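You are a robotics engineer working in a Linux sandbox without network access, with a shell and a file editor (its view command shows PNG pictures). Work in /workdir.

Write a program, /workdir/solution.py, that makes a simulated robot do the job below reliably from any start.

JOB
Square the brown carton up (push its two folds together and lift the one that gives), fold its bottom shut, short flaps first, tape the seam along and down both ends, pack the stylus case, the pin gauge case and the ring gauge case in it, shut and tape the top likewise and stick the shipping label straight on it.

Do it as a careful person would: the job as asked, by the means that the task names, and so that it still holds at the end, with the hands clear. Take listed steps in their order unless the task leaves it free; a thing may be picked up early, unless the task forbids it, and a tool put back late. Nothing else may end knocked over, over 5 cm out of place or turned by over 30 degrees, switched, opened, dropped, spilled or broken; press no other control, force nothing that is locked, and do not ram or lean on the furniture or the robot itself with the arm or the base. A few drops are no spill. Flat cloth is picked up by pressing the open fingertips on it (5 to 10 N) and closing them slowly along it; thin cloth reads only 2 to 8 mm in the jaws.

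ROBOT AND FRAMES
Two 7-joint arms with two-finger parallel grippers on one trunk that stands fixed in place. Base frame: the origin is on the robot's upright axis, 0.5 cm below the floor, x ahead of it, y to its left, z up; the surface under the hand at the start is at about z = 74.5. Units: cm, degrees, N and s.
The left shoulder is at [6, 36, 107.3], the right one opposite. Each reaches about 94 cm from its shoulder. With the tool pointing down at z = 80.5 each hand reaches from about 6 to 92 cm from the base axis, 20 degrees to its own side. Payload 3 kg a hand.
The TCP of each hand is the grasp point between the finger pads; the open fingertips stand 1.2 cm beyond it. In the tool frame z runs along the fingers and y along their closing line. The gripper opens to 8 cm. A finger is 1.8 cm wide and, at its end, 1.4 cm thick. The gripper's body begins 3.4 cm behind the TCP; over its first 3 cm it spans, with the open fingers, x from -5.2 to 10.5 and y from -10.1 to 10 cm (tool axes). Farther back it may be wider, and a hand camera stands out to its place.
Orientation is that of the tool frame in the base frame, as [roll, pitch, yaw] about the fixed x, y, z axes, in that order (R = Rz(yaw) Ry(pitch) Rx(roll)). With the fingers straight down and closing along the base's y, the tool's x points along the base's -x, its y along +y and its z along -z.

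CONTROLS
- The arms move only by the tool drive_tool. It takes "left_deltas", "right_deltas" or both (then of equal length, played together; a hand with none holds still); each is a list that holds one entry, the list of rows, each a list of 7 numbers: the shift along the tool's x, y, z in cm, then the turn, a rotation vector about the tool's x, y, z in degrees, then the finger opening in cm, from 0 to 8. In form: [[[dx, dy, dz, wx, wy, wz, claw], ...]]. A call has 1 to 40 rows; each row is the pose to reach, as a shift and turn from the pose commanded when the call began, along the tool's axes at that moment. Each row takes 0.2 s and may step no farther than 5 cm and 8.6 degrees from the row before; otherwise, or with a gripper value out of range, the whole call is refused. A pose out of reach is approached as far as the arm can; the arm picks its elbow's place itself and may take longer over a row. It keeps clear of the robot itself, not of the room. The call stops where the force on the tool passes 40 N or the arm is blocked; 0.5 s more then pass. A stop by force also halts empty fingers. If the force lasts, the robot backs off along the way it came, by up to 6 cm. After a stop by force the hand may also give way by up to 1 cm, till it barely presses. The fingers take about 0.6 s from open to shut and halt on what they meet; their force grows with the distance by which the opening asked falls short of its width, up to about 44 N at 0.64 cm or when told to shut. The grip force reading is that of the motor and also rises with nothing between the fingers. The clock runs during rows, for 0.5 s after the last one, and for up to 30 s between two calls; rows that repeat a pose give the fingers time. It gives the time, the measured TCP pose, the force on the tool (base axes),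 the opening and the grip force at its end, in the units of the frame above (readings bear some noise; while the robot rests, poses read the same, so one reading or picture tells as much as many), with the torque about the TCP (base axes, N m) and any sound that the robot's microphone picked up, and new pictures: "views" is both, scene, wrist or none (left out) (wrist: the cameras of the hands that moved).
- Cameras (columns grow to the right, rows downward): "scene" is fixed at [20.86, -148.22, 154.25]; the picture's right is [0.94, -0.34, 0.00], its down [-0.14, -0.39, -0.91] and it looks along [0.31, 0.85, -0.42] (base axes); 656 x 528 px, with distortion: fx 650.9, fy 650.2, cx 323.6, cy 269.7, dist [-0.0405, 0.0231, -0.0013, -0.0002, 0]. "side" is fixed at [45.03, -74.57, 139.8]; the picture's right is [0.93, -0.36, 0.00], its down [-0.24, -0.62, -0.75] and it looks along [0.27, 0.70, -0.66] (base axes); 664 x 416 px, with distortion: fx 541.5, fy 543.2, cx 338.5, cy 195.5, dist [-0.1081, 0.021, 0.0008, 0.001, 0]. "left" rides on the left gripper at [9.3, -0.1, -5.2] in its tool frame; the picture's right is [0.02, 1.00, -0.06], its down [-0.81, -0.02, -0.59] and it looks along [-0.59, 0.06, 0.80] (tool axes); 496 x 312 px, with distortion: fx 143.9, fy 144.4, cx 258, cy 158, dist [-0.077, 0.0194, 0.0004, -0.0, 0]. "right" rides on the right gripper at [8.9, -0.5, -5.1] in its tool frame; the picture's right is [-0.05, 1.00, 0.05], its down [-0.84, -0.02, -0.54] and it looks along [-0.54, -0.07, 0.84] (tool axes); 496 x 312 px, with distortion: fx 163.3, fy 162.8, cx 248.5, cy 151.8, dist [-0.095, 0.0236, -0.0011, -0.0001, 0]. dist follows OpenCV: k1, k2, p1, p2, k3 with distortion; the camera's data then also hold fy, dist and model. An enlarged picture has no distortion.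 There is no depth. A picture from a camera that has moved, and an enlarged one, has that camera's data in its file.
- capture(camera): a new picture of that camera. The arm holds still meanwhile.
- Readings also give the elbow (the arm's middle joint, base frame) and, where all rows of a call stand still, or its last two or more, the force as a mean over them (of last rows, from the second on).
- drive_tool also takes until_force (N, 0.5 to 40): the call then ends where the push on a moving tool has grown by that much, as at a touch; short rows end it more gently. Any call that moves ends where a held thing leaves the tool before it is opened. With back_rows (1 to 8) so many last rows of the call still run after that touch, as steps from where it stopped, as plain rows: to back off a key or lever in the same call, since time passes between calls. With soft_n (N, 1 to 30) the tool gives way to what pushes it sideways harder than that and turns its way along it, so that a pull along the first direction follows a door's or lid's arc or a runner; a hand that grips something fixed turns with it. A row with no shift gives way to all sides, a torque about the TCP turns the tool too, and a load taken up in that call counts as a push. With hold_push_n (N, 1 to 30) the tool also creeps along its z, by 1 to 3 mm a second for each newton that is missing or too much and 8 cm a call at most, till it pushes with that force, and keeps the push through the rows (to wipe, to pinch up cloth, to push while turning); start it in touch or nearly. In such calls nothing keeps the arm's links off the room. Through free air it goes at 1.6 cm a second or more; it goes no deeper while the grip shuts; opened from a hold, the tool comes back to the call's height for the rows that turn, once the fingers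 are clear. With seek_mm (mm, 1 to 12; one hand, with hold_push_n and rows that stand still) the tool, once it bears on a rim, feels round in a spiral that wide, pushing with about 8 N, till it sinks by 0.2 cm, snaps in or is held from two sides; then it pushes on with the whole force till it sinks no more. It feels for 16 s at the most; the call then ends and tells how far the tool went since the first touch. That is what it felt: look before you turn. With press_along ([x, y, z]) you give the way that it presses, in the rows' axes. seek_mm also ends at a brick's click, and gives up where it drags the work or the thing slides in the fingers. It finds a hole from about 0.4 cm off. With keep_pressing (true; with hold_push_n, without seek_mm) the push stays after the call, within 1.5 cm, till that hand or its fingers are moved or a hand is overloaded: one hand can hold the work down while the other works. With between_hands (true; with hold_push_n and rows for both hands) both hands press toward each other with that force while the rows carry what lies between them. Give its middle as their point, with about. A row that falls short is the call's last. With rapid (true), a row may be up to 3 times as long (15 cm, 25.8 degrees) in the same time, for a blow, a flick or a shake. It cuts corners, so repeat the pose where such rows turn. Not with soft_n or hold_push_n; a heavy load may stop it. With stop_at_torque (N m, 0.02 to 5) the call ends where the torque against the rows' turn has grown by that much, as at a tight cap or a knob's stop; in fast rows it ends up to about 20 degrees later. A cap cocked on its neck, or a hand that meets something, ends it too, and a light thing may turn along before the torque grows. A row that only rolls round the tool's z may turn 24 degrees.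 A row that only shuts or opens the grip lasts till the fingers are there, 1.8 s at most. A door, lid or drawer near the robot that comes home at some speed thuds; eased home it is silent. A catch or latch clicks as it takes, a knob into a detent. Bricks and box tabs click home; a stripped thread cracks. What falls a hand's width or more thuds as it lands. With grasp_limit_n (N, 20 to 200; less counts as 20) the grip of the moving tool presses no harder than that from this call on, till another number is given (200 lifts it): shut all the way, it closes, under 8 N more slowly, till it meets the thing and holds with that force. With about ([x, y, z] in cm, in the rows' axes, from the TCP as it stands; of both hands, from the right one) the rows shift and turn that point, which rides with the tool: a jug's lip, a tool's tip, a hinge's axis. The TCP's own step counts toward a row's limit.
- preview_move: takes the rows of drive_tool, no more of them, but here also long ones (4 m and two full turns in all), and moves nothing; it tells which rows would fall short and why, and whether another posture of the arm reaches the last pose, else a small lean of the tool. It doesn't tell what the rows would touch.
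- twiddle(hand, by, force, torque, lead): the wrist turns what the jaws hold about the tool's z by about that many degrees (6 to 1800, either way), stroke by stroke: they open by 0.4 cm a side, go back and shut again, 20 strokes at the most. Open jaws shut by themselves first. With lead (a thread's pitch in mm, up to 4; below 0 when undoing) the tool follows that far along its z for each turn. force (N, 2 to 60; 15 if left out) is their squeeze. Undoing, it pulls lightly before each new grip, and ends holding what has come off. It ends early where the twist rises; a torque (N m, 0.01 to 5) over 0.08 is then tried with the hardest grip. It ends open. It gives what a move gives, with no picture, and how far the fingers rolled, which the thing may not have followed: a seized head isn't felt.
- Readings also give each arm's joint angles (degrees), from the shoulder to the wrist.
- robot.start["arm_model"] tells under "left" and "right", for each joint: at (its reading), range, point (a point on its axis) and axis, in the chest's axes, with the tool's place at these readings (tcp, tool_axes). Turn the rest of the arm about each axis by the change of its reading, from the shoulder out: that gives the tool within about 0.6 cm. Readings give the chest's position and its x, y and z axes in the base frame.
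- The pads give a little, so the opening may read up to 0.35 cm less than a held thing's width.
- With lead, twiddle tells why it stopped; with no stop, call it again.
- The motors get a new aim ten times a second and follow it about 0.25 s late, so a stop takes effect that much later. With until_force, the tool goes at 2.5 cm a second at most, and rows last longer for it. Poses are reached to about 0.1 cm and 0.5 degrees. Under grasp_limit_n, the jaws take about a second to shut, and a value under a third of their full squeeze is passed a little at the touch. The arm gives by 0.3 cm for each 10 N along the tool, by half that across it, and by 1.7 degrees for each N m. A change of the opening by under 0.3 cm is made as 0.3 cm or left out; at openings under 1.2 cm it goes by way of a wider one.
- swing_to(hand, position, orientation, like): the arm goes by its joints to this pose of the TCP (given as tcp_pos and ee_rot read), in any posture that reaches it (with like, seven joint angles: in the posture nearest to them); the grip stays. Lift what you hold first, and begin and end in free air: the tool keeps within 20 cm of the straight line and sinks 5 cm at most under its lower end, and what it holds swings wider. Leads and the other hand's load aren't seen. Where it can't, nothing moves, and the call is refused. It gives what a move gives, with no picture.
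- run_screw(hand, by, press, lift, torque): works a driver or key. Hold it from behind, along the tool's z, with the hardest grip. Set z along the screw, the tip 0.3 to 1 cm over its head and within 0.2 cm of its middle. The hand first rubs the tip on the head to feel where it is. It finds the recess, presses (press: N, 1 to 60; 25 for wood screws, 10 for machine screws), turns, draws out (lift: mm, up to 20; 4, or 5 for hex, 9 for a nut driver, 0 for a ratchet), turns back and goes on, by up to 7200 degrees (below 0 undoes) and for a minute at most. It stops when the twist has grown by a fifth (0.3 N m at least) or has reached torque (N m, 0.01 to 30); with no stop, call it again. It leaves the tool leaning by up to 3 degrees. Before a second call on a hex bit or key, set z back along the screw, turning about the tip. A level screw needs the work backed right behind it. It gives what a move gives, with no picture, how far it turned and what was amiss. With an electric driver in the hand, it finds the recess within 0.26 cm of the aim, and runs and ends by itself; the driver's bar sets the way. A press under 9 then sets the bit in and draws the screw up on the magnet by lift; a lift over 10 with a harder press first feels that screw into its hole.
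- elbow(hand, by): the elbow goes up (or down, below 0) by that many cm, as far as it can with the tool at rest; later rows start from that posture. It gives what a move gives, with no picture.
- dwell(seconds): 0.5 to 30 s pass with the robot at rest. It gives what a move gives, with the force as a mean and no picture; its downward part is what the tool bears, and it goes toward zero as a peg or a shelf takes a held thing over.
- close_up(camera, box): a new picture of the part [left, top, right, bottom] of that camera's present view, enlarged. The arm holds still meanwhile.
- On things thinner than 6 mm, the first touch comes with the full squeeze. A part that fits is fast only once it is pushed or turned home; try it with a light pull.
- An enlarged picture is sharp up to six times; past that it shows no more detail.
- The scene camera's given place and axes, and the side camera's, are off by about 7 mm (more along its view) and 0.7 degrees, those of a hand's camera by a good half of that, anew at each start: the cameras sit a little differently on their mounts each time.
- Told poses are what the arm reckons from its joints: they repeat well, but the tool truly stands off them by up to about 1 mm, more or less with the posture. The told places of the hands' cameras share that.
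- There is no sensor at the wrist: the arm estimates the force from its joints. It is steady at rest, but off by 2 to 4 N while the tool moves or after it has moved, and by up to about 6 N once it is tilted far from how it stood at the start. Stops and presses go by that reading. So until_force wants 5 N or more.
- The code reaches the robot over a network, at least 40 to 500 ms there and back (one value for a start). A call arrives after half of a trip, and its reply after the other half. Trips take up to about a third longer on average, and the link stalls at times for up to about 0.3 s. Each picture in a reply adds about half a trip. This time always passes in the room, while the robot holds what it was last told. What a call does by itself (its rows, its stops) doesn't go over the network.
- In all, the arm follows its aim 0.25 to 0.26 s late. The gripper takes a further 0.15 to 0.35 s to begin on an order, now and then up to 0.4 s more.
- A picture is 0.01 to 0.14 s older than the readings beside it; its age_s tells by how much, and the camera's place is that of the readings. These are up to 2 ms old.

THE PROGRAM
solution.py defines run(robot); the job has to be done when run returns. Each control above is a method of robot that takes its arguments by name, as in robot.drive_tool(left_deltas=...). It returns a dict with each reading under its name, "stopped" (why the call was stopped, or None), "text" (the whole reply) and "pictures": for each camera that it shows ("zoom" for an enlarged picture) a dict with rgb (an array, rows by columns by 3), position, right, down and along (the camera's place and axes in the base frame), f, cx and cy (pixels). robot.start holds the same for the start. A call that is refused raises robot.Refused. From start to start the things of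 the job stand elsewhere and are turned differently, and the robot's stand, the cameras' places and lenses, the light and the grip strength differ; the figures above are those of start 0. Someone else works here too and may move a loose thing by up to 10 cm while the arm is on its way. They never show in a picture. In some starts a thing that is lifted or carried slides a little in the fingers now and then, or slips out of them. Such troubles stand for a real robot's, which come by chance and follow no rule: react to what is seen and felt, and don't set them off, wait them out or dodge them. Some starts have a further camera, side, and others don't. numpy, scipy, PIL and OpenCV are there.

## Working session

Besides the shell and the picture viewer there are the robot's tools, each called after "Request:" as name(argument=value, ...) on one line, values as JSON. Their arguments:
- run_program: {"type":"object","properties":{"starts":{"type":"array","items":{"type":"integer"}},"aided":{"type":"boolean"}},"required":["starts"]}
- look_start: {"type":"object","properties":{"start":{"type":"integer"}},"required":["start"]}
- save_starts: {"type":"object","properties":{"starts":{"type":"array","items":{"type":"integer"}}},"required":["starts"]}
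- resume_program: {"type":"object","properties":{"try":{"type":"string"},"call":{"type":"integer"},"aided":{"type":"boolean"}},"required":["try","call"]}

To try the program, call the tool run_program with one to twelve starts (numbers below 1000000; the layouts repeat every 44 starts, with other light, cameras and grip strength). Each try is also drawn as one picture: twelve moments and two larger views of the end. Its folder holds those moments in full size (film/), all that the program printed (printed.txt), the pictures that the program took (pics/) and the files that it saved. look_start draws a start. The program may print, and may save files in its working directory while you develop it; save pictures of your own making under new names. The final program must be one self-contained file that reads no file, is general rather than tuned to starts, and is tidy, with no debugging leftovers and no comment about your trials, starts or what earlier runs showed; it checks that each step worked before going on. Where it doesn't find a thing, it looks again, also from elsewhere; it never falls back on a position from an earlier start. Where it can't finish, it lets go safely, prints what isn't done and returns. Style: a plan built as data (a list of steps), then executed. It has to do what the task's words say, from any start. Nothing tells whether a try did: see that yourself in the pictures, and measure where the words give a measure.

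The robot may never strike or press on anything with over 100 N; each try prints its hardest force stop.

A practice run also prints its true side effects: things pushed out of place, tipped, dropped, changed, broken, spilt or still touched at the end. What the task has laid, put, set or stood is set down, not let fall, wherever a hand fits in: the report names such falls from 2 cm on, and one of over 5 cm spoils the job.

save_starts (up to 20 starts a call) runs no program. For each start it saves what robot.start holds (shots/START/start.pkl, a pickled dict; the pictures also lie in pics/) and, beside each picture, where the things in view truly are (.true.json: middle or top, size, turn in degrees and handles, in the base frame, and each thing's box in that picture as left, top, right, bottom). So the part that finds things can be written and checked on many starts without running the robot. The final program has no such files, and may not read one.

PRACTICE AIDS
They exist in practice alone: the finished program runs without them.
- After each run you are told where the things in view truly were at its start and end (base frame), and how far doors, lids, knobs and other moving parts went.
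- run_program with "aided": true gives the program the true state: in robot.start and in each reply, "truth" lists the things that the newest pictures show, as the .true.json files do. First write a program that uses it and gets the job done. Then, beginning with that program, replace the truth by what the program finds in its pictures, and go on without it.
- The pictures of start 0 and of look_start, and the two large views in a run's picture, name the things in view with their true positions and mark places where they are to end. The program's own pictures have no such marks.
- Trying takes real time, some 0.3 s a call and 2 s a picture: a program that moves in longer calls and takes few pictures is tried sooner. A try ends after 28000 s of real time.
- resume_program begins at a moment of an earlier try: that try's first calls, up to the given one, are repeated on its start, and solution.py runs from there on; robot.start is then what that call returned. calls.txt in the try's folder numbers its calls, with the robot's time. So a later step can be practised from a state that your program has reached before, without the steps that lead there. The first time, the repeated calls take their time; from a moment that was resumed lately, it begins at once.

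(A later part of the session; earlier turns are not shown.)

```bash
cd /workdir && cat src/70_steps.py src/90_plan.py
```

```text
# ---------------------------------------------------------------- the steps

class Packer(Worker):
    """The steps of the plan. Each starts from what it sees and raises Failed unless it has worked."""

    def measure_carton(self):
        """Find the flat carton, feel the bench's height through it and true up both cameras on it."""
        rig = self.rig
        views = self.overview()
        for view in views[:2]:
            view.balance(block(range(40, 85), range(-70, 20), (74.5,)))
        self.carton = read_slots(views, find_flat_carton(views[:2]))
        middle = self.carton[[0, 1, 3]]
        for hand, turn in ((LEFT, 30), (LEFT, -30), (RIGHT, -45), (RIGHT, 45)):
            goal = within(hand, eyeing(middle, bearing(middle - SHOULDER[hand]) + turn, 34, 31), 64)
            self.travel({hand: (goal, 8), OTHER[hand]: self.lookout(OTHER[hand], 8)})
            views.append(rig.look(hand))
        for view in views[4:]:
            _, values = search(flat_carton, self.carton, 'card', [view], 12, (0,), cell=1)
            if np.linalg.norm((values - self.carton)[:2]) > 3.5:
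                raise Failed('the carton moved while it was measured')
        self.travel({RIGHT: (pose(middle + 5 * Z, down(wrap(self.carton[2], 180))), 8)})
        if not rig.shift(RIGHT, -6 * Z, 1.5, until_force=7):
            raise Failed('the carton was not felt')
        rig.shift(RIGHT, -.3 * Z)
        self.carton[3] = rig.tool(RIGHT)[2, 3] - FINGERTIP - .74 - .035 * self.carton[6]
        rig.shift(RIGHT, 4 * Z)
        for _ in range(2):
            support, self.carton = calibrate(views, self.carton)
            self.carton = read_slots(views, self.carton)
        self.report('carton', support, self.carton, flat_carton, [])
        if support < .7:
            raise Failed('the pictures of the carton disagree')
        length, breadth, width = self.carton[4:]
        self.size = Size(length - width, width, breadth - width - .15)

    def survey_bench(self):
        """Find the tools, the cases, the leaflet and the bench's edge."""
        views, z, things = self.overview(), self.carton[3], {}
        edge = find_edge(views[:2], self.carton)
        views = [view.without(self.bodies()) for view in views]
        for name, kind in KINDS.items():
            things[name] = self.identify(name, views, z)
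            views = [view.without((kind.shape if name == FEEDER else kind.bulk)(things[name])) for view in views]
        self.bench = Bench(z, edge, find_leaflet(views[2:], z), find_clutter(views, z), things)

    def square_up(self):
        """Push the two folds together, lift the one that gives and bend the carton past square."""
        rig, size = self.rig, self.size
        self.watch()
        self.settle(needs_to_open(size))
        frame = self.frame()
        e = frame[:3, 0]

        def both(stations, speed, **options):
            return rig.move(placed(frame, dict(zip(HANDS, map(list, zip(*stations))))), speed, **options)

        def squeezing(by, lift):
            return stop_fold(size, by + .2), lift_fold(size, 2, (.2 - by) * X + lift * Z)
        self.travel(placed(frame, {hand: moved(station, 3 * Z) for hand, station in zip(HANDS, squeezing(-1.2, 0))}))
        both([squeezing(-1.2, .05)], 5)
        lift = .1 + rig.aim[RIGHT][2, 3] - rig.tool(RIGHT)[2, 3]
        by, push = 0, 0
        while push < 5:
            by += .15
            if by > 1.3:
                raise Failed('the folds are not felt')
            both([squeezing(by, lift)], 2)
            push = (rig.force(RIGHT) - rig.force(LEFT)) @ e / 2
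        both([squeezing(by + .05, 2)], 2)
        both([squeezing(by + .7, 2)], .7)
        arc = [(stop_fold(size, np.interp(corner, (12, 40, 64), (by + .9, by + .2, .1)), corner),
                lift_fold(size, corner, -np.interp(corner, (12, 30, 76), (by + .3, .3, .1)) * (X * cos(corner) + Z * sin(corner))))
               for corner in range(12, 77, 4)]
        if both(arc[:9], 5, until_force=14):
            raise Failed('the fold does not give')
        both(arc[9:], 3)
        press = .6
        for _ in range(2):
            rig.move({RIGHT: placed(frame, lift_fold(size, 77, -press * Z))}, 2)
            press += np.clip((16 - rig.force(RIGHT)[2]) * .035, -.4, .4)
        if rig.force(RIGHT)[2] < 7:
            raise Failed('the carton has not risen')
        both([(stop_fold(size, (77 - corner) / 8, 76), lift_fold(size, corner, -press * Z)) for corner in range(78, 91, 4)], 3)
        rig.move({LEFT: placed(frame, [moved(stop_fold(size, -5, 76), 2 * Z), moved(stop_fold(size, -13), 16 * Z)])})
        corners = [*range(90, 131, 5), 131, 131, *range(130, 54, -5)]
        depths = [press - .25 * ramp(c, 110, 120) for c in corners[:11]] + [np.interp(c, (75, 95), (.1, press - .25)) for c in corners[11:]]
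        bending = [placed(frame, lift_fold(size, corner, -depth * Z)) for corner, depth in zip(corners, depths)]
        rig.move({RIGHT: bending[:11]}, 7)
        rig.move({RIGHT: bending[11:]}, 7)
        rig.shift(RIGHT, 2 * e + 3 * Z)
        self.state, self.rim = 'lying', size.flap + size.height
        self.carton = np.r_[apply(frame, (cos(57) - 1) * size.width / 2 * X)[:2], self.carton[2:4], 57, 0, 0]
        self.watch((20, 0, 0))

    def stand_up(self):
        """Stand the carton on its top flaps, by one of its bottom flaps."""
        rig, size, frame, corner = self.rig, self.size, self.frame(), self.carton[4]
        pinch = frame @ raise_tube(size, corner, 90, 0)
        self.travel({RIGHT: (pinch @ pose(-4 * Z), 3.5)})
        rig.move({RIGHT: pinch}, 6)
        if not .15 < rig.grip(RIGHT, 0) < .9:
            raise Failed('the flap is not between the fingers')
        rig.move({RIGHT: [frame @ raise_tube(size, np.interp(tilt, (0, 90), (66, corner)), tilt, 3.5)
                          for tilt in range(90, -1, -10)]}, 8, 25)
        rig.move({RIGHT: frame @ raise_tube(size, 66, 0, -.3)}, 1.5, until_force=5)
        rig.grip(RIGHT, 3.5)
        rig.shift(RIGHT, 5 * Z)
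        self.state, self.carton[4] = 'standing', 66
        self.watch((20, 0, 0))

    def fold_shorts(self):
        """Crease both short flaps at once, which also pulls the carton square."""
        size, rim = self.size, self.rim
        self.settle(needs_for_shorts(size, rim), (10, 0, 0))
        frame = self.frame(90)

        def both(*steps):
            return placed(frame, {hand: [push_short(size, rim, hand, *step) for step in steps] for hand in HANDS})
        self.travel({hand: way[0] for hand, way in both((0, 4.5)).items()})
        self.rig.move(both((0, 1.2), (0, 0)), 2.5)
        self.rig.move(both(*((bend, 0) for bend in (*range(8, 111, 9), 116, 116, 100, 85, 70, 55))), 2.5)
        self.rig.move({hand: shifted(self.rig.aim[hand], SIDE[hand] * 4 * frame[:3, 0] + 3 * Z) for hand in HANDS}, 8)
        self.carton[4:6] = 88, 60
        self.watch((5, 20, 0))
        if self.carton[5] < 40:
            raise Failed('the short flaps have not stayed down')

    def fold_longs(self):
        """Crease both long flaps over the short ones, which the left hand holds down at first."""
        rig, size, rim = self.rig, self.size, self.rim
        self.settle(needs_to_seal(size, rim, gun_grasp()), (5, 10, 0))
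        frame = self.frame(15)

        def riding(hand, bends, off=None):
            return placed(frame, [ride_long(size, rim, hand, bend, off) for bend in bends])
        holding = placed(frame, [hold_shorts(size, rim, bend) for bend in range(50, 96, 5)])
        self.travel({LEFT: moved(holding[0], Z), RIGHT: riding(RIGHT, [0], 1.5)[0]})
        rig.move({LEFT: holding}, 4)
        rig.move({RIGHT: riding(RIGHT, (0, 10, 20, 30, 38))}, 3)
        rig.shift(LEFT, 11 * Z, 10)
        self.travel({LEFT: self.lookout(LEFT)})
        for hand, first in ((RIGHT, 40), (LEFT, 0)):
            if not first:
                self.travel({hand: riding(hand, [0], 1.5)[0], OTHER[hand]: self.lookout(OTHER[hand])})
            rig.move({hand: riding(hand, (*range(first, 91, 10), 90, 90))}, 3, 20)
            rig.move({hand: riding(hand, (80, 70, 60), 0) + riding(hand, [50], .5) + riding(hand, [35], 2)}, 6)
        self.carton[4:] = 88, 85, 40
        self.watch((3, 0, 20))
        if self.carton[6] < 27:
            raise Failed('the long flaps have not stayed down')

    def raise_gun(self):
        """Hold the tape gun upright beside the carton and see how it sits in the fingers."""
        rig = self.rig
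        self.take(GUN)
        rig.shift(RIGHT, 8 * (Z - X), 10)
        self.travel({RIGHT: placed(self.frame(15), show_gun(self.size, gun_grasp()))})
        tool = rig.tool(RIGHT)

        def shape(values):
            return [apply(tool @ inverse(gun_grasp(*values)), part) for part in GUN_PARTS]
        points = np.concatenate(shape(()))
        self.travel({LEFT: (within(LEFT, eyeing(points.mean(0), self.carton[2] - 45, 60, 31), 66), 8)})
        rig.look(LEFT)
        views = [rig.look(LEFT, points)]
        support, values = max((fit(shape, (along, 2.6, droop), (2, .6, 8), 'black', views, (2, 1.4, 1, .6, .4))
                               for along, droop in product((5, 3), (2, 8, 13, 18))), key=lambda match: match[0])
        self.report('grasp', support, values, shape, views)
        if support < .4:
            raise Failed('the tape gun is not seen in the fingers')
        self.held[RIGHT] = Load(GUN, gun_grasp(*values))
        return gun_grasp(*values)

    def tape_seam(self):
        """Hold the long flaps shut and run the tape up the far end, along the seam and down the near end."""
        rig, size, rim = self.rig, self.size, self.rim
        grasp = self.raise_gun()
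        frame = self.frame(15)
        course = {part: placed(frame, [roll_tape(grasp, *station) for station in stations])
                  for part, stations in tape_course(size, rim).items()}
        shutting = placed(frame, [hold_longs(size, rim, bend) for bend in range(35, 91, 5)])
        self.travel({LEFT: moved(shutting[0], Z)})
        rig.move({LEFT: shutting + [moved(shutting[-1], -.6 * Z)]}, 4)
        rig.move({RIGHT: course['start']}, 10)
        rig.heard = ''
        rig.move({RIGHT: course['up']}, 2.5)
        if 'rip' not in rig.heard:
            raise Failed('the tape has not caught')
        holding = placed(frame, steady(size, rim))
        rig.move({LEFT: placed(frame, [moved(hold_longs(size, rim, 90), by) for by in ([-1, .5, .7], [-4, 16, 2])])
                  + placed(frame, [moved(steady(size, rim), by) for by in ([0, 8, 6], .8 * Z)])}, 10)
        rig.move({LEFT: moved(holding, -.1 * Z)}, 1.5)
        rig.move({RIGHT: course['along']}, 4, 25)
        rig.move({RIGHT: course['down']}, 2.5)
        rig.move({RIGHT: course['cut']}, 4, 10)
        if 'snap' not in rig.heard:
            raise Failed('the tape has not been cut')
        rig.move({RIGHT: course['off']}, 6)
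        self.travel({RIGHT: placed(frame, show_gun(size, grasp))})
        rig.move({LEFT: placed(frame, moved(steady(size, rim), [0, 2, 5]))}, 6)

    def return_gun(self):
        """Lay the tape gun where it lay."""
        if RIGHT not in self.held:
            self.take(GUN)
        self.set_down(RIGHT, self.homes[GUN])
        self.carton[4:] = 90, 90, 88
        self.watch((0, 0, 15))

    def turn_over(self):
        """Take the carton between both hands and roll it onto its taped bottom."""
        rig, size, frame = self.rig, self.size, self.frame(15)
        diagonal = bearing(np.add(size, .8))
        turn = 90 - diagonal - self.carton[2]

        def both(*steps):
            return placed(frame, {hand: [roll_over(size, hand, *step) for step in steps] for hand in HANDS})
        self.travel({hand: way[0] for hand, way in both((0, 0, 0, 3.5)).items()})
        idle = rig.squeeze()
        for off in (-.3, -.5, -.7, -.9):
            rig.move(both((0, 0, 0, off)), 2)
            if rig.squeeze() - idle > 6:
                break
        else:
            raise Failed('the carton is not between the hands')
        rig.move(both(*((share * turn, 0, 10, off) for share in np.linspace(0, 1, 8)),
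                      *((turn, roll, 10, off) for roll in range(10, 181, 10)), (turn, 180, 2, off)), 6, 25)
        rig.move(both((turn, 180, 0, off)), 2.5)
        rig.move(both((turn, 180, 0, 3.5)), 4)
        self.rim, self.carton[2], self.carton[4:] = size.height + .2, 90 + diagonal, (90, 0, 0)
        self.watch()

    def bend_top(self, station, long, steps):
        """Take both hands through their stations on two facing top flaps."""
        ways = placed(self.frame(135), {hand: [station(self.size, hand, long, *step) for step in steps] for hand in HANDS})
        self.travel({hand: way[0] for hand, way in ways.items()})
        self.rig.move(ways, 6)

    def spread_top(self):
        """Bend the top flaps wide open, so that a hand gets deep enough to set the cases down."""
        self.settle(needs_to_pack(self.size))
        for long in (0, 1):
            self.bend_top(spread_flap, long, [(0, 1.5), *((flare, 0) for flare in (*range(0, 141, 10), 140, 125, 110)), (90, .5), (70, 1)])
        self.carton[5:] = -75
        self.watch((0, 15, 15))
        if self.carton[5:].max() > -55:
            raise Failed('the top flaps have not stayed open')

    def pack(self, name):
        """Lower a case into the carton until it or the hand touches."""
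        rig = self.rig
        hand = self.take(name)
        goals = self.frame(135) @ list(berths(self.size, name, self.homes[name][4], self.held[hand].grasp))
        goal = min(goals, key=lambda T: twist(hand, T) + strain(hand, shifted(T, 12 * Z)[None], 55))
        self.reach(hand, shifted(goal, 9 * Z), 0)
        rig.move({hand: shifted(goal, -.4 * Z)}, 2.5, until_force=7)
        self.report('berth', rig.tool(hand)[2, 3] - goal[2, 3], (rig.tool(hand) @ inverse(self.held[hand].grasp))[2] - [0, 0, 0, self.bench.z + FLOOR], None, [])
        peek(rig, self.carton[[0,1,3]] + 10*Z, 16); rig.look(hand) # dev
        if rig.tool(hand)[2, 3] > goal[2, 3] + 1.2:
            raise Failed(f'the {name} does not go in')
        rig.grip(hand, rig.opening(hand) + .9)
        del self.held[hand]
        rig.shift(hand, 7 * Z, 6)
        self.watch((0, 10, 10))

    def gather_top(self):
        """Bend the top flaps upright again."""
        for long in (0, 1):
            self.bend_top(gather_flap, long, [(78, 2), *((flare, 0) for flare in (*range(78, -31, -9), -30)), (0, 1.5)])
        self.carton[5:] = -1
        self.watch((0, 15, 15))
        if abs(self.carton[5:]).max() > 20:
            raise Failed('the top flaps do not stand upright')

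    def recover(self):
        """After a mishap: put down what is still held, back away and find what has slipped out."""
        rig, lost = self.rig, []
        for hand, (name, grasp) in list(self.held.items()):
            if rig.opening(hand) < 1:
                frame = rig.tool(hand) @ inverse(self.held.pop(hand).grasp)
                self.bench.things[name] = np.r_[frame[:2, 3], self.homes[name][2:]]
                lost.append((hand, name))
        rig.move({hand: (rig.aim[hand], 0 if hand in self.held else max(rig.claw[hand], 3)) for hand in HANDS})
        rig.move({hand: shifted(rig.aim[hand] @ pose(-3 * Z), 2 * Z) for hand in HANDS}, 5)
        for hand, (name, _) in list(self.held.items()):
            self.set_down(hand, self.homes[name])
        for hand, name in lost:
            self.seek(name)


# ---------------------------------------------------------------- the plan

Step = namedtuple('Step', 'what action arguments', defaults=[()])
PLAN = [
    Step('measure the flat carton', Packer.measure_carton),
    Step('survey the bench', Packer.survey_bench),
    Step('square the carton up', Packer.square_up),
    Step('stand it bottom up', Packer.stand_up),
    Step('fold the short bottom flaps', Packer.fold_shorts),
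    Step('fold the long bottom flaps', Packer.fold_longs),
    Step('tape the bottom', Packer.tape_seam),
    Step('put the tape gun back', Packer.return_gun),
    Step('turn the carton over', Packer.turn_over),
    Step('spread the top flaps', Packer.spread_top),
    Step('pack the stylus case', Packer.pack, (STYLI,)),
    Step('pack the pin gauge case', Packer.pack, (PINS,)),
    Step('pack the ring gauge case', Packer.pack, (RING,)),
    Step('raise the top flaps', Packer.gather_top),
    Step('fold the short top flaps', Packer.fold_shorts),
    Step('fold the long top flaps', Packer.fold_longs),
    Step('tape the top', Packer.tape_seam),
    Step('put the tape gun back', Packer.return_gun),
]
ATTEMPTS = 3


def carry_out(packer, step):
    """Try a step until it works, and tell whether it did."""
    for _ in range(ATTEMPTS):
        try:
            step.action(packer, *step.arguments)
            return True
        except Failed as failure:
            print(f'Could not {step.what}: {failure}.')
        try:
            packer.recover()
        except Failed as failure:
            print(f'Could not step back: {failure}.')
    return False


def run(robot):
    packer = Packer(robot)
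    for done, step in enumerate(PLAN):
        if not carry_out(packer, step):
            print('Not done: ' + '; '.join(left.what for left in PLAN[done:]) + '.')
            return
```

```bash
cd /workdir && cat src/45_ways.py
```

```text
# ---------------------------------------------------------------- the hands' stations, in the carton's frame

def placed(frame, stations):
    """Stations (pose, opening) of a frame, in the base frame."""
    if isinstance(stations, dict):
        return {hand: placed(frame, way) for hand, way in stations.items()}
    if isinstance(stations, list):
        return [placed(frame, station) for station in stations]
    return frame @ stations[0], stations[1]


def moved(station, by):
    return shifted(station[0], by), station[1]


def touching(turn, point, push):
    """The pose in which the fingertips' foremost edge pushes on a point."""
    edge = turn @ [.7 * np.sign(round(turn[:, 0] @ push, 6)), 0, 1]
    return pose(point - .2 * push - edge, turn)


def eyeing(target, yaw, slant, distance):
    """The pose whose camera looks at a target along a yaw, slanted out of the vertical."""
    turn = rot(Z, yaw) @ rot(Y, 34 - slant) @ down(0)
    return pose(target - distance * (heading(yaw) * sin(slant) - Z * cos(slant)) - turn @ [9, 0, -5], turn)


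def stop_fold(size, squeeze, corner=0):
    """The left fingers as a stop for the lower fold. The carton only buckles open if they meet its very middle."""
    height, lean = (np.interp(corner, (12, 60, 76), run) for run in ((.5, .9, 2.2), (10, 20, 27)))
    turn = rot(Y, -lean) @ down(0)
    return pose([squeeze - (size.length + size.width) / 2, 0, height] - turn @ [-.75, 0, 1.05], turn), 4


def lift_fold(size, corner, offset):
    """The edge of the right hand's outer pad on the fold that gives."""
    lean, opening = np.interp(corner, (12, 56, 76), (10, 24, 11)), np.interp(corner, (12, 64), (8, 4))
    fold = np.array([(size.length - size.width) / 2 + size.width * cos(corner), 0, .4 + size.width * sin(corner)])
    turn = axes(-X * sin(lean) - Z * cos(lean), -Y)
    return pose(fold + offset - turn @ [0, -opening / 2, FINGERTIP], turn), opening


def raise_tube(size, corner, tilt, lift):
    """The right hand on a short bottom flap of the carton while that is tipped upright."""
    across = heading(corner)
    pinch = pose((size.length / 2 + .2 / sin(corner)) * X + 2.7 * across + (size.tube - 1.1) * Z,
                 axes(-Z - across, -across))
    return shifted(tipped(size, corner, tilt) @ pinch, lift * Z)


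def push_short(size, rim, hand, bend, off=0.):
    """One fingertip rolls on a short flap, the other stands round the sharp corner so that the carton can't turn away.

    The fingertip bears beside the flap's middle until the carton is square, and nearer to it from then on."""
    inward, opening = -SIDE[hand] * X, size.width / 2 - 1.5 + np.clip(off - 1.2, 0, 1.5)
    along, push = inward * sin(bend) + Z * cos(bend), inward * cos(bend) - Z * sin(bend)
    turn, yaw = leaning(inward, 68), np.interp(bend, (17, 40), (10, -1))
    hinge = (rim - .4) * Z + SIDE[hand] * ([size.length / 2 + .2, 2.2, 0] + opening / 2 * heading(90 + yaw))
    edge = hinge + 3.2 * along - (.4 + off + 1.4 * sin(max(22 - bend, 0))) * push
    return pose(edge - turn @ [-.7, 0, 1], rot(Z, yaw) @ turn), opening


def hold_down(span, rim, bend, radius):
    """Height and opening of a hand whose two fingers bend two facing flaps, without sliding on them."""
    return (rim + radius * cos(bend) + .2 * sin(bend) + FINGERTIP,
            min(8, span + .4 - 2 * radius * sin(bend) + .4 * cos(bend)))


def hold_shorts(size, rim, bend):
    radius = min((size.length / 2 - 3.8) / sin(60), size.flap - .3)
    height, opening = hold_down(size.length, rim - .4, bend, radius)
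    return pose([0, size.width / 2 - 4.2, height], axes(-Z, Y)), opening


def hold_longs(size, rim, bend):
    height, opening = hold_down(size.width, rim, bend, (size.width / 2 - 3.7) / sin(42))
    return pose([1.8 - size.length / 2, 0, height], down(0)), opening


def ride_long(size, rim, hand, bend, off=None):
    """A hand's fingers lying on a long flap's edge. They bear down on it, which keeps the carton from tipping."""
    inward = -SIDE[hand] * Y
    along, push = inward * sin(bend) + Z * cos(bend), inward * cos(bend) - Z * sin(bend)
    turn = leaning(inward, np.interp(bend, (10, 45, 70, 90), (86, 72, 62, 46)))
    off = -np.interp(bend, (12, 30, 50, 80), (.8, .5, .3, .2)) if off is None else off
    point = -(size.width / 2 + .2) * inward + (rim + off) * Z + size.flap * along - .2 * push
    return pose(point - turn @ [-.9, 0, .2], turn), 8


def roll_tape(grasp, x, z, tilt):
    """The right hand with the gun upright over the seam and the middle of its roller at x and z."""
    turn = rot(Y, tilt) @ np.column_stack([-Z, X, -Y])
    return pose([x, 0, z] - turn @ ROLLER, turn) @ grasp, 0


def show_gun(size, grasp):
    """The gun upright beside the carton, clear of its flaps."""
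    return moved(roll_tape(grasp, 0, size.tube + 3, 0), -12 * Y)


def tape_course(size, rim):
    """The roller's course as (x, z, tilt): to the far wall, up it, along the seam, down the near wall, to the cut."""
    end, top = size.length / 2 + .4, rim + .2
    return {'start': [(end + 3, top + 4, 5), (end + 3, top - 5, 5)],
            'up': [(end + .3, top - 5, 2), (end + .3, top, 2), (end + .3, top + 1.3, -3), (end - 1.2, top + 1.25, -5),
                   (end - 2.2, top + 1, -5), (end - 3, top + 1, -5)],
            'along': [(0, top + .9, -35), (2.2 - end, top + .6, -55)],
            'down': [(-end - .75, top + .6, -60), (-end - 2, top + .1, -62), (-end - 2.2, top - 1.6, -65),
                     (-end - 1.3, top - 1.8, -65), (-end - 1.2, top - 5.2, -65)],
            'cut': [(-end - 1.3, top - 5.2, tilt) for tilt in (-55, -45, -35)],
            'off': [(-end - 5, top - 4.5, -35), (-end - 5, top + 4, -35)]}


def steady(size, rim):
    """The left hand on a long flap, beside the tape."""
    return pose([0, size.width / 2 - 1.2, rim + 1.25], leaning(-Y, 45)), 7


def roll_over(size, hand, turn, roll, lift, off):
    """The hands astride two opposite corners, while the carton is turned and rolled about that diagonal.

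    Only the pads hold on the card, and on a corner they touch it however the fingers are tilted."""
    corner, inward = np.array([size.length / 2 + .4, size.width / 2 + .4, 0]), -SIDE[hand] * heading(45)
    tilt, height = (np.interp(roll, (0, 180), run) for run in ((35, -20), (size.flap + 1.8, size.height - 1.3)))
    fingers = axes(inward * cos(tilt) - Z * sin(tilt), -Z)
    hold = pose(SIDE[hand] * corner + (1.5 - off - .85 * abs(sin(tilt))) * inward - FINGERTIP * fingers[:, 2], fingers)
    return pose((height + lift) * Z, rot(Z, turn) @ rot(corner, roll)) @ hold, 3


def top_flap(size, hand, long):
    """The frame of the hinge of the short or long top flap that a hand works on; its x points outward."""
    outward = SIDE[hand] * (-Y if long else X)
    return pose((size[long] / 2 + .2) * outward + (size.height + .4 * long - .2) * Z, rot(Z, bearing(outward)))


def spread_flap(size, hand, long, flare, off=0.):
    """The fingertips inside a top flap, bending it outward."""
    push, _, along = rot(Y, flare).T
    point = (size.flap - 1.8) * along - (.2 + off) * push
    return top_flap(size, hand, long) @ touching(rot(Y, 20) @ down(180), point, push), 5


def gather_flap(size, hand, long, flare, off=0.):
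    """Nearly upright fingers on the edge of a spread flap. From beneath they would lift the carton instead."""
    lean, overlap = np.interp(flare, (-25, 10, 40, 75), (22, 8, 8, 22)), np.interp(flare, (30, 70), (1.5, 2.3))
    turn = rot(Y, lean) @ down(180)
    edge = size.flap * rot(Y, flare)[:, 2] - overlap * rot(Y, min(flare, lean))[:, 2] + (.2 + off) * X
    return top_flap(size, hand, long) @ pose(edge - turn @ [-.9, 0, FINGERTIP], turn), 5


def berths(size, name, scale, grasp):
    """The two poses, facing either way, in which a hand brings a case nearest to its place on the carton's floor.

    The cases lie across the carton in a row. The gripper is too long to enter, but tilted it dips in with one end."""
    gap = min((size.length - scale * sum(WIDTHS[case] for case in CASES) - 1) / 2, 3)
    length, width, height = np.multiply(CASES[name], scale)
    end = size.length / 2 - gap - width / 2
    x = {STYLI: end, PINS: -end, RING: scale * (WIDTHS[PINS] - WIDTHS[STYLI]) / 2}[name]
    points = np.r_[apply(grasp, hand_points(width + .7)), KINDS[name].shape(np.array([0, 0, 0, 0, scale]))[0]]
    across = np.linspace(-1, 1, 5) * max((size.width - length) / 2 - 1.2, 0)
    for yaw in (90, -90):
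        frames = np.array([pose([x, y, 0], rot(X, hang) @ rot(Y, roll) @ rot(Z, yaw))
                           for y, hang, roll in product(across, range(-33, 34, 3), range(-21, 22, 3))])
        swept = spread(frames, points)
        out = abs(swept[..., :2]) - np.divide(size[:2], 2) + .2
        below = np.where(out > 0, size.height + np.array([0, .4]) + .1 * np.minimum(out, size.flap), FLOOR).max(-1)
        lifts = (below - swept[..., 2]).max(1)
        yield shifted(frames[lifts.argmin()], lifts.min() * Z) @ grasp


# What a stage of the work needs: the hands' stations, the points that loads sweep, those that have to be on the
# bench, the carton's yaws, and further points where no case may lie.
Needs = namedtuple('Needs', 'stations swept footing yaws room', defaults=[np.zeros((1, 3))])


def needs_to_open(size):
    half, stand = (size.length + size.width) / 2, pose([(cos(57) - 1) * size.width / 2, 0, 0])
    footing = block(np.linspace(-half, half, 18), np.linspace(-size.tube / 2, size.tube / 2, 13), (0,))
    return Needs({LEFT: [stop_fold(size, -2), stop_fold(size, 0, 60), stop_fold(size, -3, 76)],
                  RIGHT: [lift_fold(size, 2, 2 * X), lift_fold(size, 64, X), lift_fold(size, 130, -Z)]
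                  + [(stand @ raise_tube(size, 57, tilt, 0) @ pose(-3 * Z), 3) for tilt in (90, 45, 0)]},
                 np.r_[footing, block((-half - 4,), np.linspace(-12, 12, 13), (4,))], footing * .85, range(-122, -49, 6))


def footing_of(size, margin=0.):
    return block(np.linspace(-1, 1, 12), np.linspace(-1, 1, 9), (0,)) * [size.length / 2 + margin, size.width / 2 + margin, 0]


def needs_for_shorts(size, rim):
    stations = {hand: [push_short(size, rim, hand, 0, 4), push_short(size, rim, hand, 110)] for hand in HANDS}
    return Needs(stations, footing_of(size, 3), footing_of(size, 3), range(60, 109, 6))


def needs_to_seal(size, rim, grasp):
    course = [station for part in tape_course(size, rim).values() for station in (part[0], part[-1])]
    taping = [roll_tape(grasp, *station) for station in course]
    stations = {hand: [ride_long(size, rim, hand, bend) for bend in (0, 90)] for hand in HANDS}
    stations[LEFT] += [hold_shorts(size, rim, 90), hold_longs(size, rim, 90), steady(size, rim)]
    stations[RIGHT] += taping
    for hand in HANDS if rim > size.height + 1 else ():
        stations[hand] += [roll_over(size, hand, *step) for step in ((0, 0, 0, 3.5), (40, 90, 10, 0), (30, 180, 0, 3.5))]
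    gun = np.concatenate([apply(T @ inverse(grasp), np.concatenate(GUN_PARTS)) for T, _ in taping])
    return Needs(stations, np.r_[footing_of(size, 3), gun], footing_of(size, 4), range(-12, 25, 6))


def needs_to_pack(size):
    stations = {hand: [station for long in (0, 1) for station in (
        spread_flap(size, hand, long, 0), spread_flap(size, hand, long, 140), gather_flap(size, hand, long, 80, 2))]
        for hand in HANDS}
    stations[LEFT] += [(pose([x, 0, 18], down(90)), 0) for x in (-8, 8)]
    room = np.concatenate([drum(x, 0, size.width + 5, (0,)) for x in (-3, 3)] + [footing_of(size, 5)])
    return Needs(stations, footing_of(size, 5), footing_of(size, 2), range(114, 151, 6), room)
```

```bash
cd /workdir && cat src/60_job.py
```

```text
# ---------------------------------------------------------------- looking, travelling and carrying

def twist(hand, T):
    """By how many degrees a pose turns the wrist farther than is easy."""
    arm = bearing(T[:3, 3] - SHOULDER[hand])
    return max(abs(wrap(SIDE[hand] * (bearing(np.cross(T[:3, 1], Z)) - arm) + 30)) - 110, 0)


def underway(A, B, share):
    """A pose between two others that never turns the hand through facing backward."""
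    a, b = (cv2.Rodrigues(T[:3, :3] @ down(0).T)[0] for T in (A, B))
    return pose(A[:3, 3] + share * (B[:3, 3] - A[:3, 3]), cv2.Rodrigues(a + share * (b - a))[0] @ down(0))


class Load(namedtuple('Load', 'name grasp')):
    """A thing in a hand, with the hand's pose in the thing's frame."""

    def bodies(self):
        return [apply(inverse(self.grasp), body) for body in KINDS[self.name].bulk(np.array([0, 0, 0, 0, 1.]))]


class Worker:
    """Knows the bench and the carton, and moves the hands and the things about between them."""

    def __init__(self, robot):
        self.rig = Rig(robot)
        self.bench = self.size = self.carton = None
        self.state, self.rim = 'flat', 0
        self.held, self.homes = {}, {}

    def shape(self):
        return flat_carton if self.state == 'flat' else open_carton(self.size, self.rim, self.state == 'lying')

    def bodies(self):
        return self.shape()(self.carton)

    def frame(self, yaw=None):
        """The carton's frame; of its two likes the one that points nearest to a yaw."""
        if yaw is not None:
            self.carton[2] = yaw + wrap(self.carton[2] - yaw, 180)
        return frame_of(self.carton)

    def way_to(self, hand, station):
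        """A way for a hand and its load over the top of everything on the bench."""
        ceiling = max(np.concatenate(self.bodies())[:, 2].max(), self.carton[3] + 8) + 3
        start, (goal, opening) = self.rig.aim[hand], station
        points = np.concatenate([hand_points(8)] + (self.held[hand].bodies() if hand in self.held else []))

        def raised(T, longest):
            return within(hand, shifted(T, max(ceiling - apply(T, points)[:, 2].min(), 0) * Z), longest)
        A, B = raised(start, 69), raised(goal, 69)
        return [A] + [(raised(underway(A, B, k / 4), 66), opening) for k in (1, 2, 3)] + [B, goal]

    def travel(self, goals):
        """Take hands to their stations; an arm that can't follow in a line goes by its joints."""
        hands = [hand for hand in goals if max(apart(self.rig.aim[hand], goals[hand][0])) > .5]
        pace = (14, 30) if self.held else (20, 42)
        try:
            if hands:
                self.rig.move({hand: self.way_to(hand, goals[hand]) for hand in hands}, *pace)
        except OutOfReach:
            for hand in sorted(hands, key=lambda hand: -goals[hand][0][2, 3]):
                way = self.way_to(hand, goals[hand])
                if len(hands) > 1:
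                    self.travel({hand: goals[hand]})
                else:
                    self.rig.swing(hand, within(hand, shifted(way[-2], 4 * Z), 66))
                    self.rig.move({hand: [(way[-2], goals[hand][1]), way[-1]]}, *pace)

    def lookout(self, hand, aside=0):
        """Where a hand waits and watches the carton."""
        x, y, _, z = self.carton[:4]
        place = [max(x - 18, 38), y + SIDE[hand] * (28 + aside), z + 40]
        return pose(place, rot(Z, -35 * SIDE[hand]) @ rot(Y, -16) @ down(0)), 0

    def reach(self, hand, goal, opening):
        """Take one hand to a pose while the other keeps out of its way."""
        other = OTHER[hand]
        aside = max(SIDE[other] * (goal[1, 3] - self.carton[1]) + 4, 0)
        self.travel({hand: (goal, opening), other: self.lookout(other, aside)})

    def rest(self):
        self.travel({hand: self.lookout(hand) for hand in HANDS})
        for hand in HANDS:
            if np.abs(self.rig.reading[hand + '_joint angles'])[[0, 2, 4]].max() > 75:
                self.rig.swing(hand, self.rig.aim[hand])

    def watch(self, slack=(0, 0, 0)):
        """Step back and see how the carton and the things stand now. Slack is for its corners and flaps."""
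        for attempt in range(2):
            self.rest()
            if attempt:
                self.rig.move({hand: shifted(self.rig.aim[hand], [-3, 4 * SIDE[hand], 7]) for hand in HANDS})
            views = [self.rig.look(hand) for hand in HANDS]
            _, values = search(self.shape(), self.carton, 'card', views, 12 + 8 * attempt, range(-36, 37, 6), cell=1)
            support, values = fit(self.shape(), values, (3, 3, 15, 0, *slack), 'card', views, (3, 2, 1.4, 1, .6, .4))
            self.report('carton', support, values, self.shape(), views)
            if support > .5:
                self.carton = values
                return self.review(views)
        raise Failed('the carton does not stand as it should')

    def report(self, *_):
        pass

    def without(self, views, name):
        """The views with the carton and all things but one left out."""
        others = self.bodies() + self.bench.bulk(set(self.bench.things) - {name, FEEDER})
        return [view.without(others) for view in views]

    def review(self, views):
        """Follow the loose things that are no longer where they were."""
        for name in set(self.bench.things) - {FEEDER}:
            kind, values = KINDS[name], self.bench.things[name]
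            clear = [view for view in self.without(views, name) if view.read(view.clear, skin(kind.shape(values))).mean() > .9]
            if clear:
                here, there = (find_near(kind, values, clear, radius) for radius in (1, 13))
                if there[0] > max(here[0] + .15, .45):
                    self.bench.things[name] = there[1]
                    self.report(name + ' moved', *there, kind.shape, clear)
        return views

    def sight(self, hand, name):
        """Look at a thing from a hand near it, and tell how far it is from where it was."""
        kind, known = KINDS[name], self.bench.things[name]
        views = self.without([self.rig.look(hand)], name)
        score, values = max(find_near(kind, known, views, 2), find_near(kind, known, views, 13),
                            key=lambda match: match[0] - .01 * np.linalg.norm((match[1] - known)[:2]))
        self.report(name, score, values, kind.shape, views)
        if score < .42:
            self.seek(name)
            return np.inf
        views = [self.rig.look(hand, np.concatenate(kind.shape(values)))]
        support, values = fit(kind.shape, values, [1, 1, 10, 0, .05], kind.colour, views, (.8, .5, .3))
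        self.report(name, support, values, kind.shape, views)
        values[2] = known[2] + wrap(values[2] - known[2], kind.symmetry)
        self.bench.things[name] = values
        return np.linalg.norm((values - known)[:3] / [1, 1, 6])

    def seek(self, name):
        """Search the whole bench for a thing."""
        views = self.without(self.overview(), name)
        self.bench.things[name] = self.identify(name, views, self.bench.z)

    def overview(self):
        """Pictures of the whole bench from both hands, the near part first."""
        views = []
        for pitch in (-8, 18):
            stations = {hand: (pose([38, 24 * SIDE[hand] - 4, 119], rot(Z, yaw) @ rot(Y, -pitch) @ down(0)), 0)
                        for hand, yaw in ((LEFT, -20), (RIGHT, 0))}
            self.rig.move(stations) if views or self.carton is None else self.travel(stations)
            views += [self.rig.look(hand) for hand in HANDS]
        return views

    def identify(self, name, views, z):
        """Pick a thing out of an overview; enlarged pictures decide between close matches."""
        kind = KINDS[name]
        matches = find_anywhere(kind, views, z)
        rivals = [m for k, m in enumerate(matches) if m[0] > matches[0][0] - .15
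                  and all(np.linalg.norm((m[1] - better[1])[:2]) > 4 for better in matches[:k])]
        for k, (score, values) in enumerate(rivals if len(rivals) > 1 else []):
            close = [self.rig.look(hand, np.concatenate(kind.shape(values))) for hand in HANDS]
            support, values = fit(kind.shape, values, [1, 1, 10, 0, .05], kind.colour, close, (1, .6, .4))
            self.report(name + ' rival', support, values, kind.shape, close)
            rivals[k] = score + support, values
        score, values = max(rivals, key=lambda match: match[0])
        self.report(name, score, values, kind.shape, [])
        if score < .3:
            raise Failed(f'the {name} is not to be seen')
        return values

    # ------------------------------------------------------------ loose things

    def hindrance(self, hand, tools, opening, name):
        """What speaks against each of some poses of a hand at a thing."""
        tools = np.array(tools)
        bodies = self.bench.leaflet + self.bodies() + self.bench.bulk(set(self.bench.things) - {name})
        wrists = tools[:, None, :3, 3] - 20.7 * tools[:, None, :3, 2]
        forearms = wrists + np.linspace(.1, .4, 8)[:, None] * (SHOULDER[hand] + 11 * Z - wrists) - 9 * Z
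        points = np.concatenate([spread(tools, hand_points(opening)), forearms], 1)
        return (30 * self.bench.crowding(bodies, points, (0, 1, 2)) ** 3 + 30 * (points[..., 2].min(1) < self.bench.z + .2)
                + strain(hand, tools[:, None], 67) ** 3 / 2 + np.array([twist(hand, T) for T in tools]) / 4)

    def grasps(self, name):
        """Ways to take a thing as (cost, hand, grasp in the thing's frame, opening), the best first."""
        if name == GUN:
            return [(0, RIGHT, gun_grasp(), 6)]
        values = self.bench.things[name]
        length, width, height = np.multiply(CASES[name], values[4])
        forms = list(product(range(0, 360, KINDS[name].symmetry), range(-45, 21, 5), (0, -12, 12), (-.22, 0, .22)))
        grasps = [level(0, 0, height - .45 + abs(roll) / 30, yaw) @ pose(share * length * X, rot(X, roll) @ rot(Y, -pitch) @ down(0))
                  for yaw, pitch, roll, share in forms]
        awkward = np.array([abs(pitch) / 20 + abs(roll) / 4 + 3 * (share + .22) for _, pitch, roll, share in forms])
        found = []
        for hand, opening in product(HANDS, (min(width + 3, 8), width + 1.4)):
            costs = self.hindrance(hand, frame_of(values) @ grasps, opening, name) + awkward + (opening < width + 2)
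            found += [(cost + (hand == RIGHT), hand, grasp, opening) for cost, grasp in zip(costs, grasps)]
        return sorted(found, key=lambda way: way[0])

    def take(self, name):
        """Pick a thing up. Gives the hand."""
        rig = self.rig
        for _ in range(6):
            cost, hand, grasp, opening = self.grasps(name)[0]
            if cost > 11:
                self.draw_near(name)
                continue
            goal = frame_of(self.bench.things[name]) @ grasp
            self.reach(hand, shifted(goal @ pose(-4 * Z), (11 if name == GUN else 5) * Z), 8)
            if self.sight(hand, name) > 1.5:
                continue
            goal = frame_of(self.bench.things[name]) @ grasp
            rig.move({hand: [(goal @ pose(-4 * Z), opening)] * 3})
            if not rig.move({hand: goal}, 6, until_force=12):
                if abs(rig.grip(hand, 0) / WIDTHS[name] - 1) < .22:
                    self.held[hand] = Load(name, grasp)
                    self.homes.setdefault(name, self.bench.things.pop(name))
                    rig.move({hand: shifted(goal @ pose(-2 * Z), 4 * Z)}, 8)
                    return hand
                rig.grip(hand, opening)
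            rig.move({hand: goal @ pose(-5 * Z)})
        raise Failed(f'the {name} could not be picked up')

    def set_down(self, hand, values):
        """Put what a hand holds on the bench."""
        rig, (name, grasp) = self.rig, self.held[hand]
        goal = frame_of(values) @ grasp
        self.reach(hand, shifted(goal, 3 * Z), 0)
        rig.move({hand: shifted(goal, -.15 * Z)}, 2.5, until_force=8)
        rig.grip(hand, min(WIDTHS[name] + 3, 8))
        del self.held[hand]
        self.bench.things[name] = values.copy()
        rig.move({hand: rig.aim[hand] @ pose(-6 * Z)})

    def draw_near(self, name):
        """Drag a case that no hand can close on toward the robot, with the fingertips on its lid."""
        rig = self.rig

        def choose():
            values = self.bench.things[name]
            length, width, height = np.multiply(CASES[name], values[4])
            ways = []
            for hand, share in product(HANDS, (0, -.4, .4)):
                point = apply(frame_of(values), [share * (length - width), 0, height])
                yaw = bearing(point - SHOULDER[hand])
                forms = list(product((0, -30, 30), range(0, 41, 5)))
                tools = [touching(rot(Z, yaw + turn) @ rot(Y, -pitch) @ down(0), point, -Z) for turn, pitch in forms]
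                costs = self.hindrance(hand, tools, 0, name) + np.abs(forms).sum(1) / 30 + 3 * abs(share)
                ways.append((costs.min(), hand, tools[costs.argmin()], yaw))
            return min(ways, key=lambda way: way[0])[1:]
        hand, goal, yaw = choose()
        self.reach(hand, shifted(goal @ pose(-5 * Z), 4 * Z), 8)
        before = self.bench.things[name]
        if self.sight(hand, name) > 1.5:
            return
        values = self.bench.things[name]
        goal = shifted(goal, np.r_[(values - before)[:2], 0])
        pulls = [-9 * heading(yaw + turn) for turn in (0, -20, 20, -40, 40, -60, 60)]
        points = np.r_[skin(KINDS[name].bulk(values)), sweep([(goal, 0)])]
        others = self.bench.leaflet + self.bodies() + self.bench.bulk(set(self.bench.things) - {name})
        pull = min(pulls, key=lambda by: self.bench.crowding(others, np.linspace(points, points + by, 6)).sum())
        rig.move({hand: [(shifted(goal, 2 * Z), 0)] * 3})
        rig.shift(hand, -3 * Z, 1.5, until_force=6)
        rig.move({hand: [shifted(rig.aim[hand], -.2 * Z), shifted(rig.aim[hand], pull - .2 * Z)]}, 4)
        rig.shift(hand, 4 * Z)
        values[:2] += pull[:2]

    def set_aside(self, name, swept):
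        """Put a case down where the work doesn't sweep."""
        start = self.bench.things[name]
        hand = self.take(name)
        places, room = self.bench.free_places(swept, self.bodies() + self.bench.bulk(self.bench.cases()))
        costs = np.linalg.norm(places - [52, 26 * SIDE[hand], self.bench.z], axis=1) / 8 - room
        options = [(costs[k], np.r_[places[k, :2], start[2] + turn, start[3:]])
                   for k in np.argsort(costs)[:60] for turn in range(-90, 91, 30)] + [(20, start)]
        tools = [frame_of(values) @ self.held[hand].grasp for _, values in options]
        costs = (self.hindrance(hand, tools, 8, name) + [cost for cost, _ in options]
                 + [abs(bearing(np.cross(T[:3, 1], Z))) / 60 for T in tools])
        self.set_down(hand, options[costs.argmin()][1])

    # ------------------------------------------------------------ the carton's place

    def settle(self, needs, slack=(0, 0, 0)):
        """Bring the carton to a spot with room for the next stage, setting aside cases that are in the way."""
        flat = self.state == 'flat'
        for _ in range(8):
            spot, swept = self.bench.spot(needs, self.carton, 360 if flat else 180)
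            start = self.carton[:3].copy()
            goal = np.r_[spot[:2, 3], start[2] + wrap(bearing(spot[:, 0]) - start[2], 360 if flat else 180)]
            there = np.linalg.norm((goal - start) / [1, 1, 5]) < 1.6
            self.report('spot', self.bench.cost, goal, None, [])
            if not there:
                footing = lowest(apply(inverse(self.frame()), skin(self.bodies()))) * [1, 1, 0]
                route, crossed = self.bench.route(start, goal, footing)
                swept = np.r_[swept, crossed]
            cases = self.bench.in_the_way(swept)
            if cases:
                self.set_aside(min(cases, key=lambda name: self.grasps(name)[0][0]), swept)
            elif there:
                return
            else:
                (self.drag if flat else self.lead)(route)
                self.carton[:3] = goal
            self.watch(slack)
        raise Failed('no room could be made for the carton')

    def best_hold(self, holds, route):
        """The hand and the hold on the carton that follow a route most easily."""
        def cost(choice):
            hand, hold = choice
            tools = np.array([self.frame()] + route) @ hold
            return (self.hindrance(hand, tools, 8, None).max() + strain(hand, tools, 55) / 10
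                    + max(abs(bearing(np.cross(T[:3, 1], Z))) for T in tools) / 90)
        return min(product(HANDS, holds), key=cost)

    def drag(self, route):
        """Slide the flat carton along, with the open fingertips pressed on its middle."""
        rig, top = self.rig, .8 + .035 * self.size.width + FINGERTIP
        hand, hold = self.best_hold([pose(top * Z, down(yaw)) for yaw in range(0, 360, 20)], route)
        self.reach(hand, shifted(self.frame() @ hold, 1.5 * Z), 8)
        rig.move({hand: shifted(self.frame() @ hold, -.45 * Z)}, 2)
        rig.move({hand: [shifted(frame @ hold, -.45 * Z) for frame in route]}, 7, 25)
        rig.shift(hand, 4 * Z)

    def lead(self, route):
        """Slide the standing carton along by one of its long flaps."""
        rig, size = self.rig, self.size
        holds = [pose([0, side * (size.width / 2 + .2) * sin(self.carton[4]), self.rim + size.flap - 1.2], down(yaw))
                 for side in (1, -1) for yaw in (0, 180)]
        hand, hold = self.best_hold(holds, route)
        self.travel({hand: (shifted(self.frame() @ hold, 4 * Z), 4), OTHER[hand]: self.lookout(OTHER[hand], 10)})
        rig.move({hand: self.frame() @ hold}, 6)
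        if not .15 < rig.grip(hand, 0) < .9:
            raise Failed('the flap is not between the fingers')
        rig.move({hand: [shifted(frame @ hold, .5 * Z) for frame in [self.frame()] + route] + [route[-1] @ hold]}, 7, 25)
        rig.grip(hand, 4)
        rig.shift(hand, 5 * Z)
```

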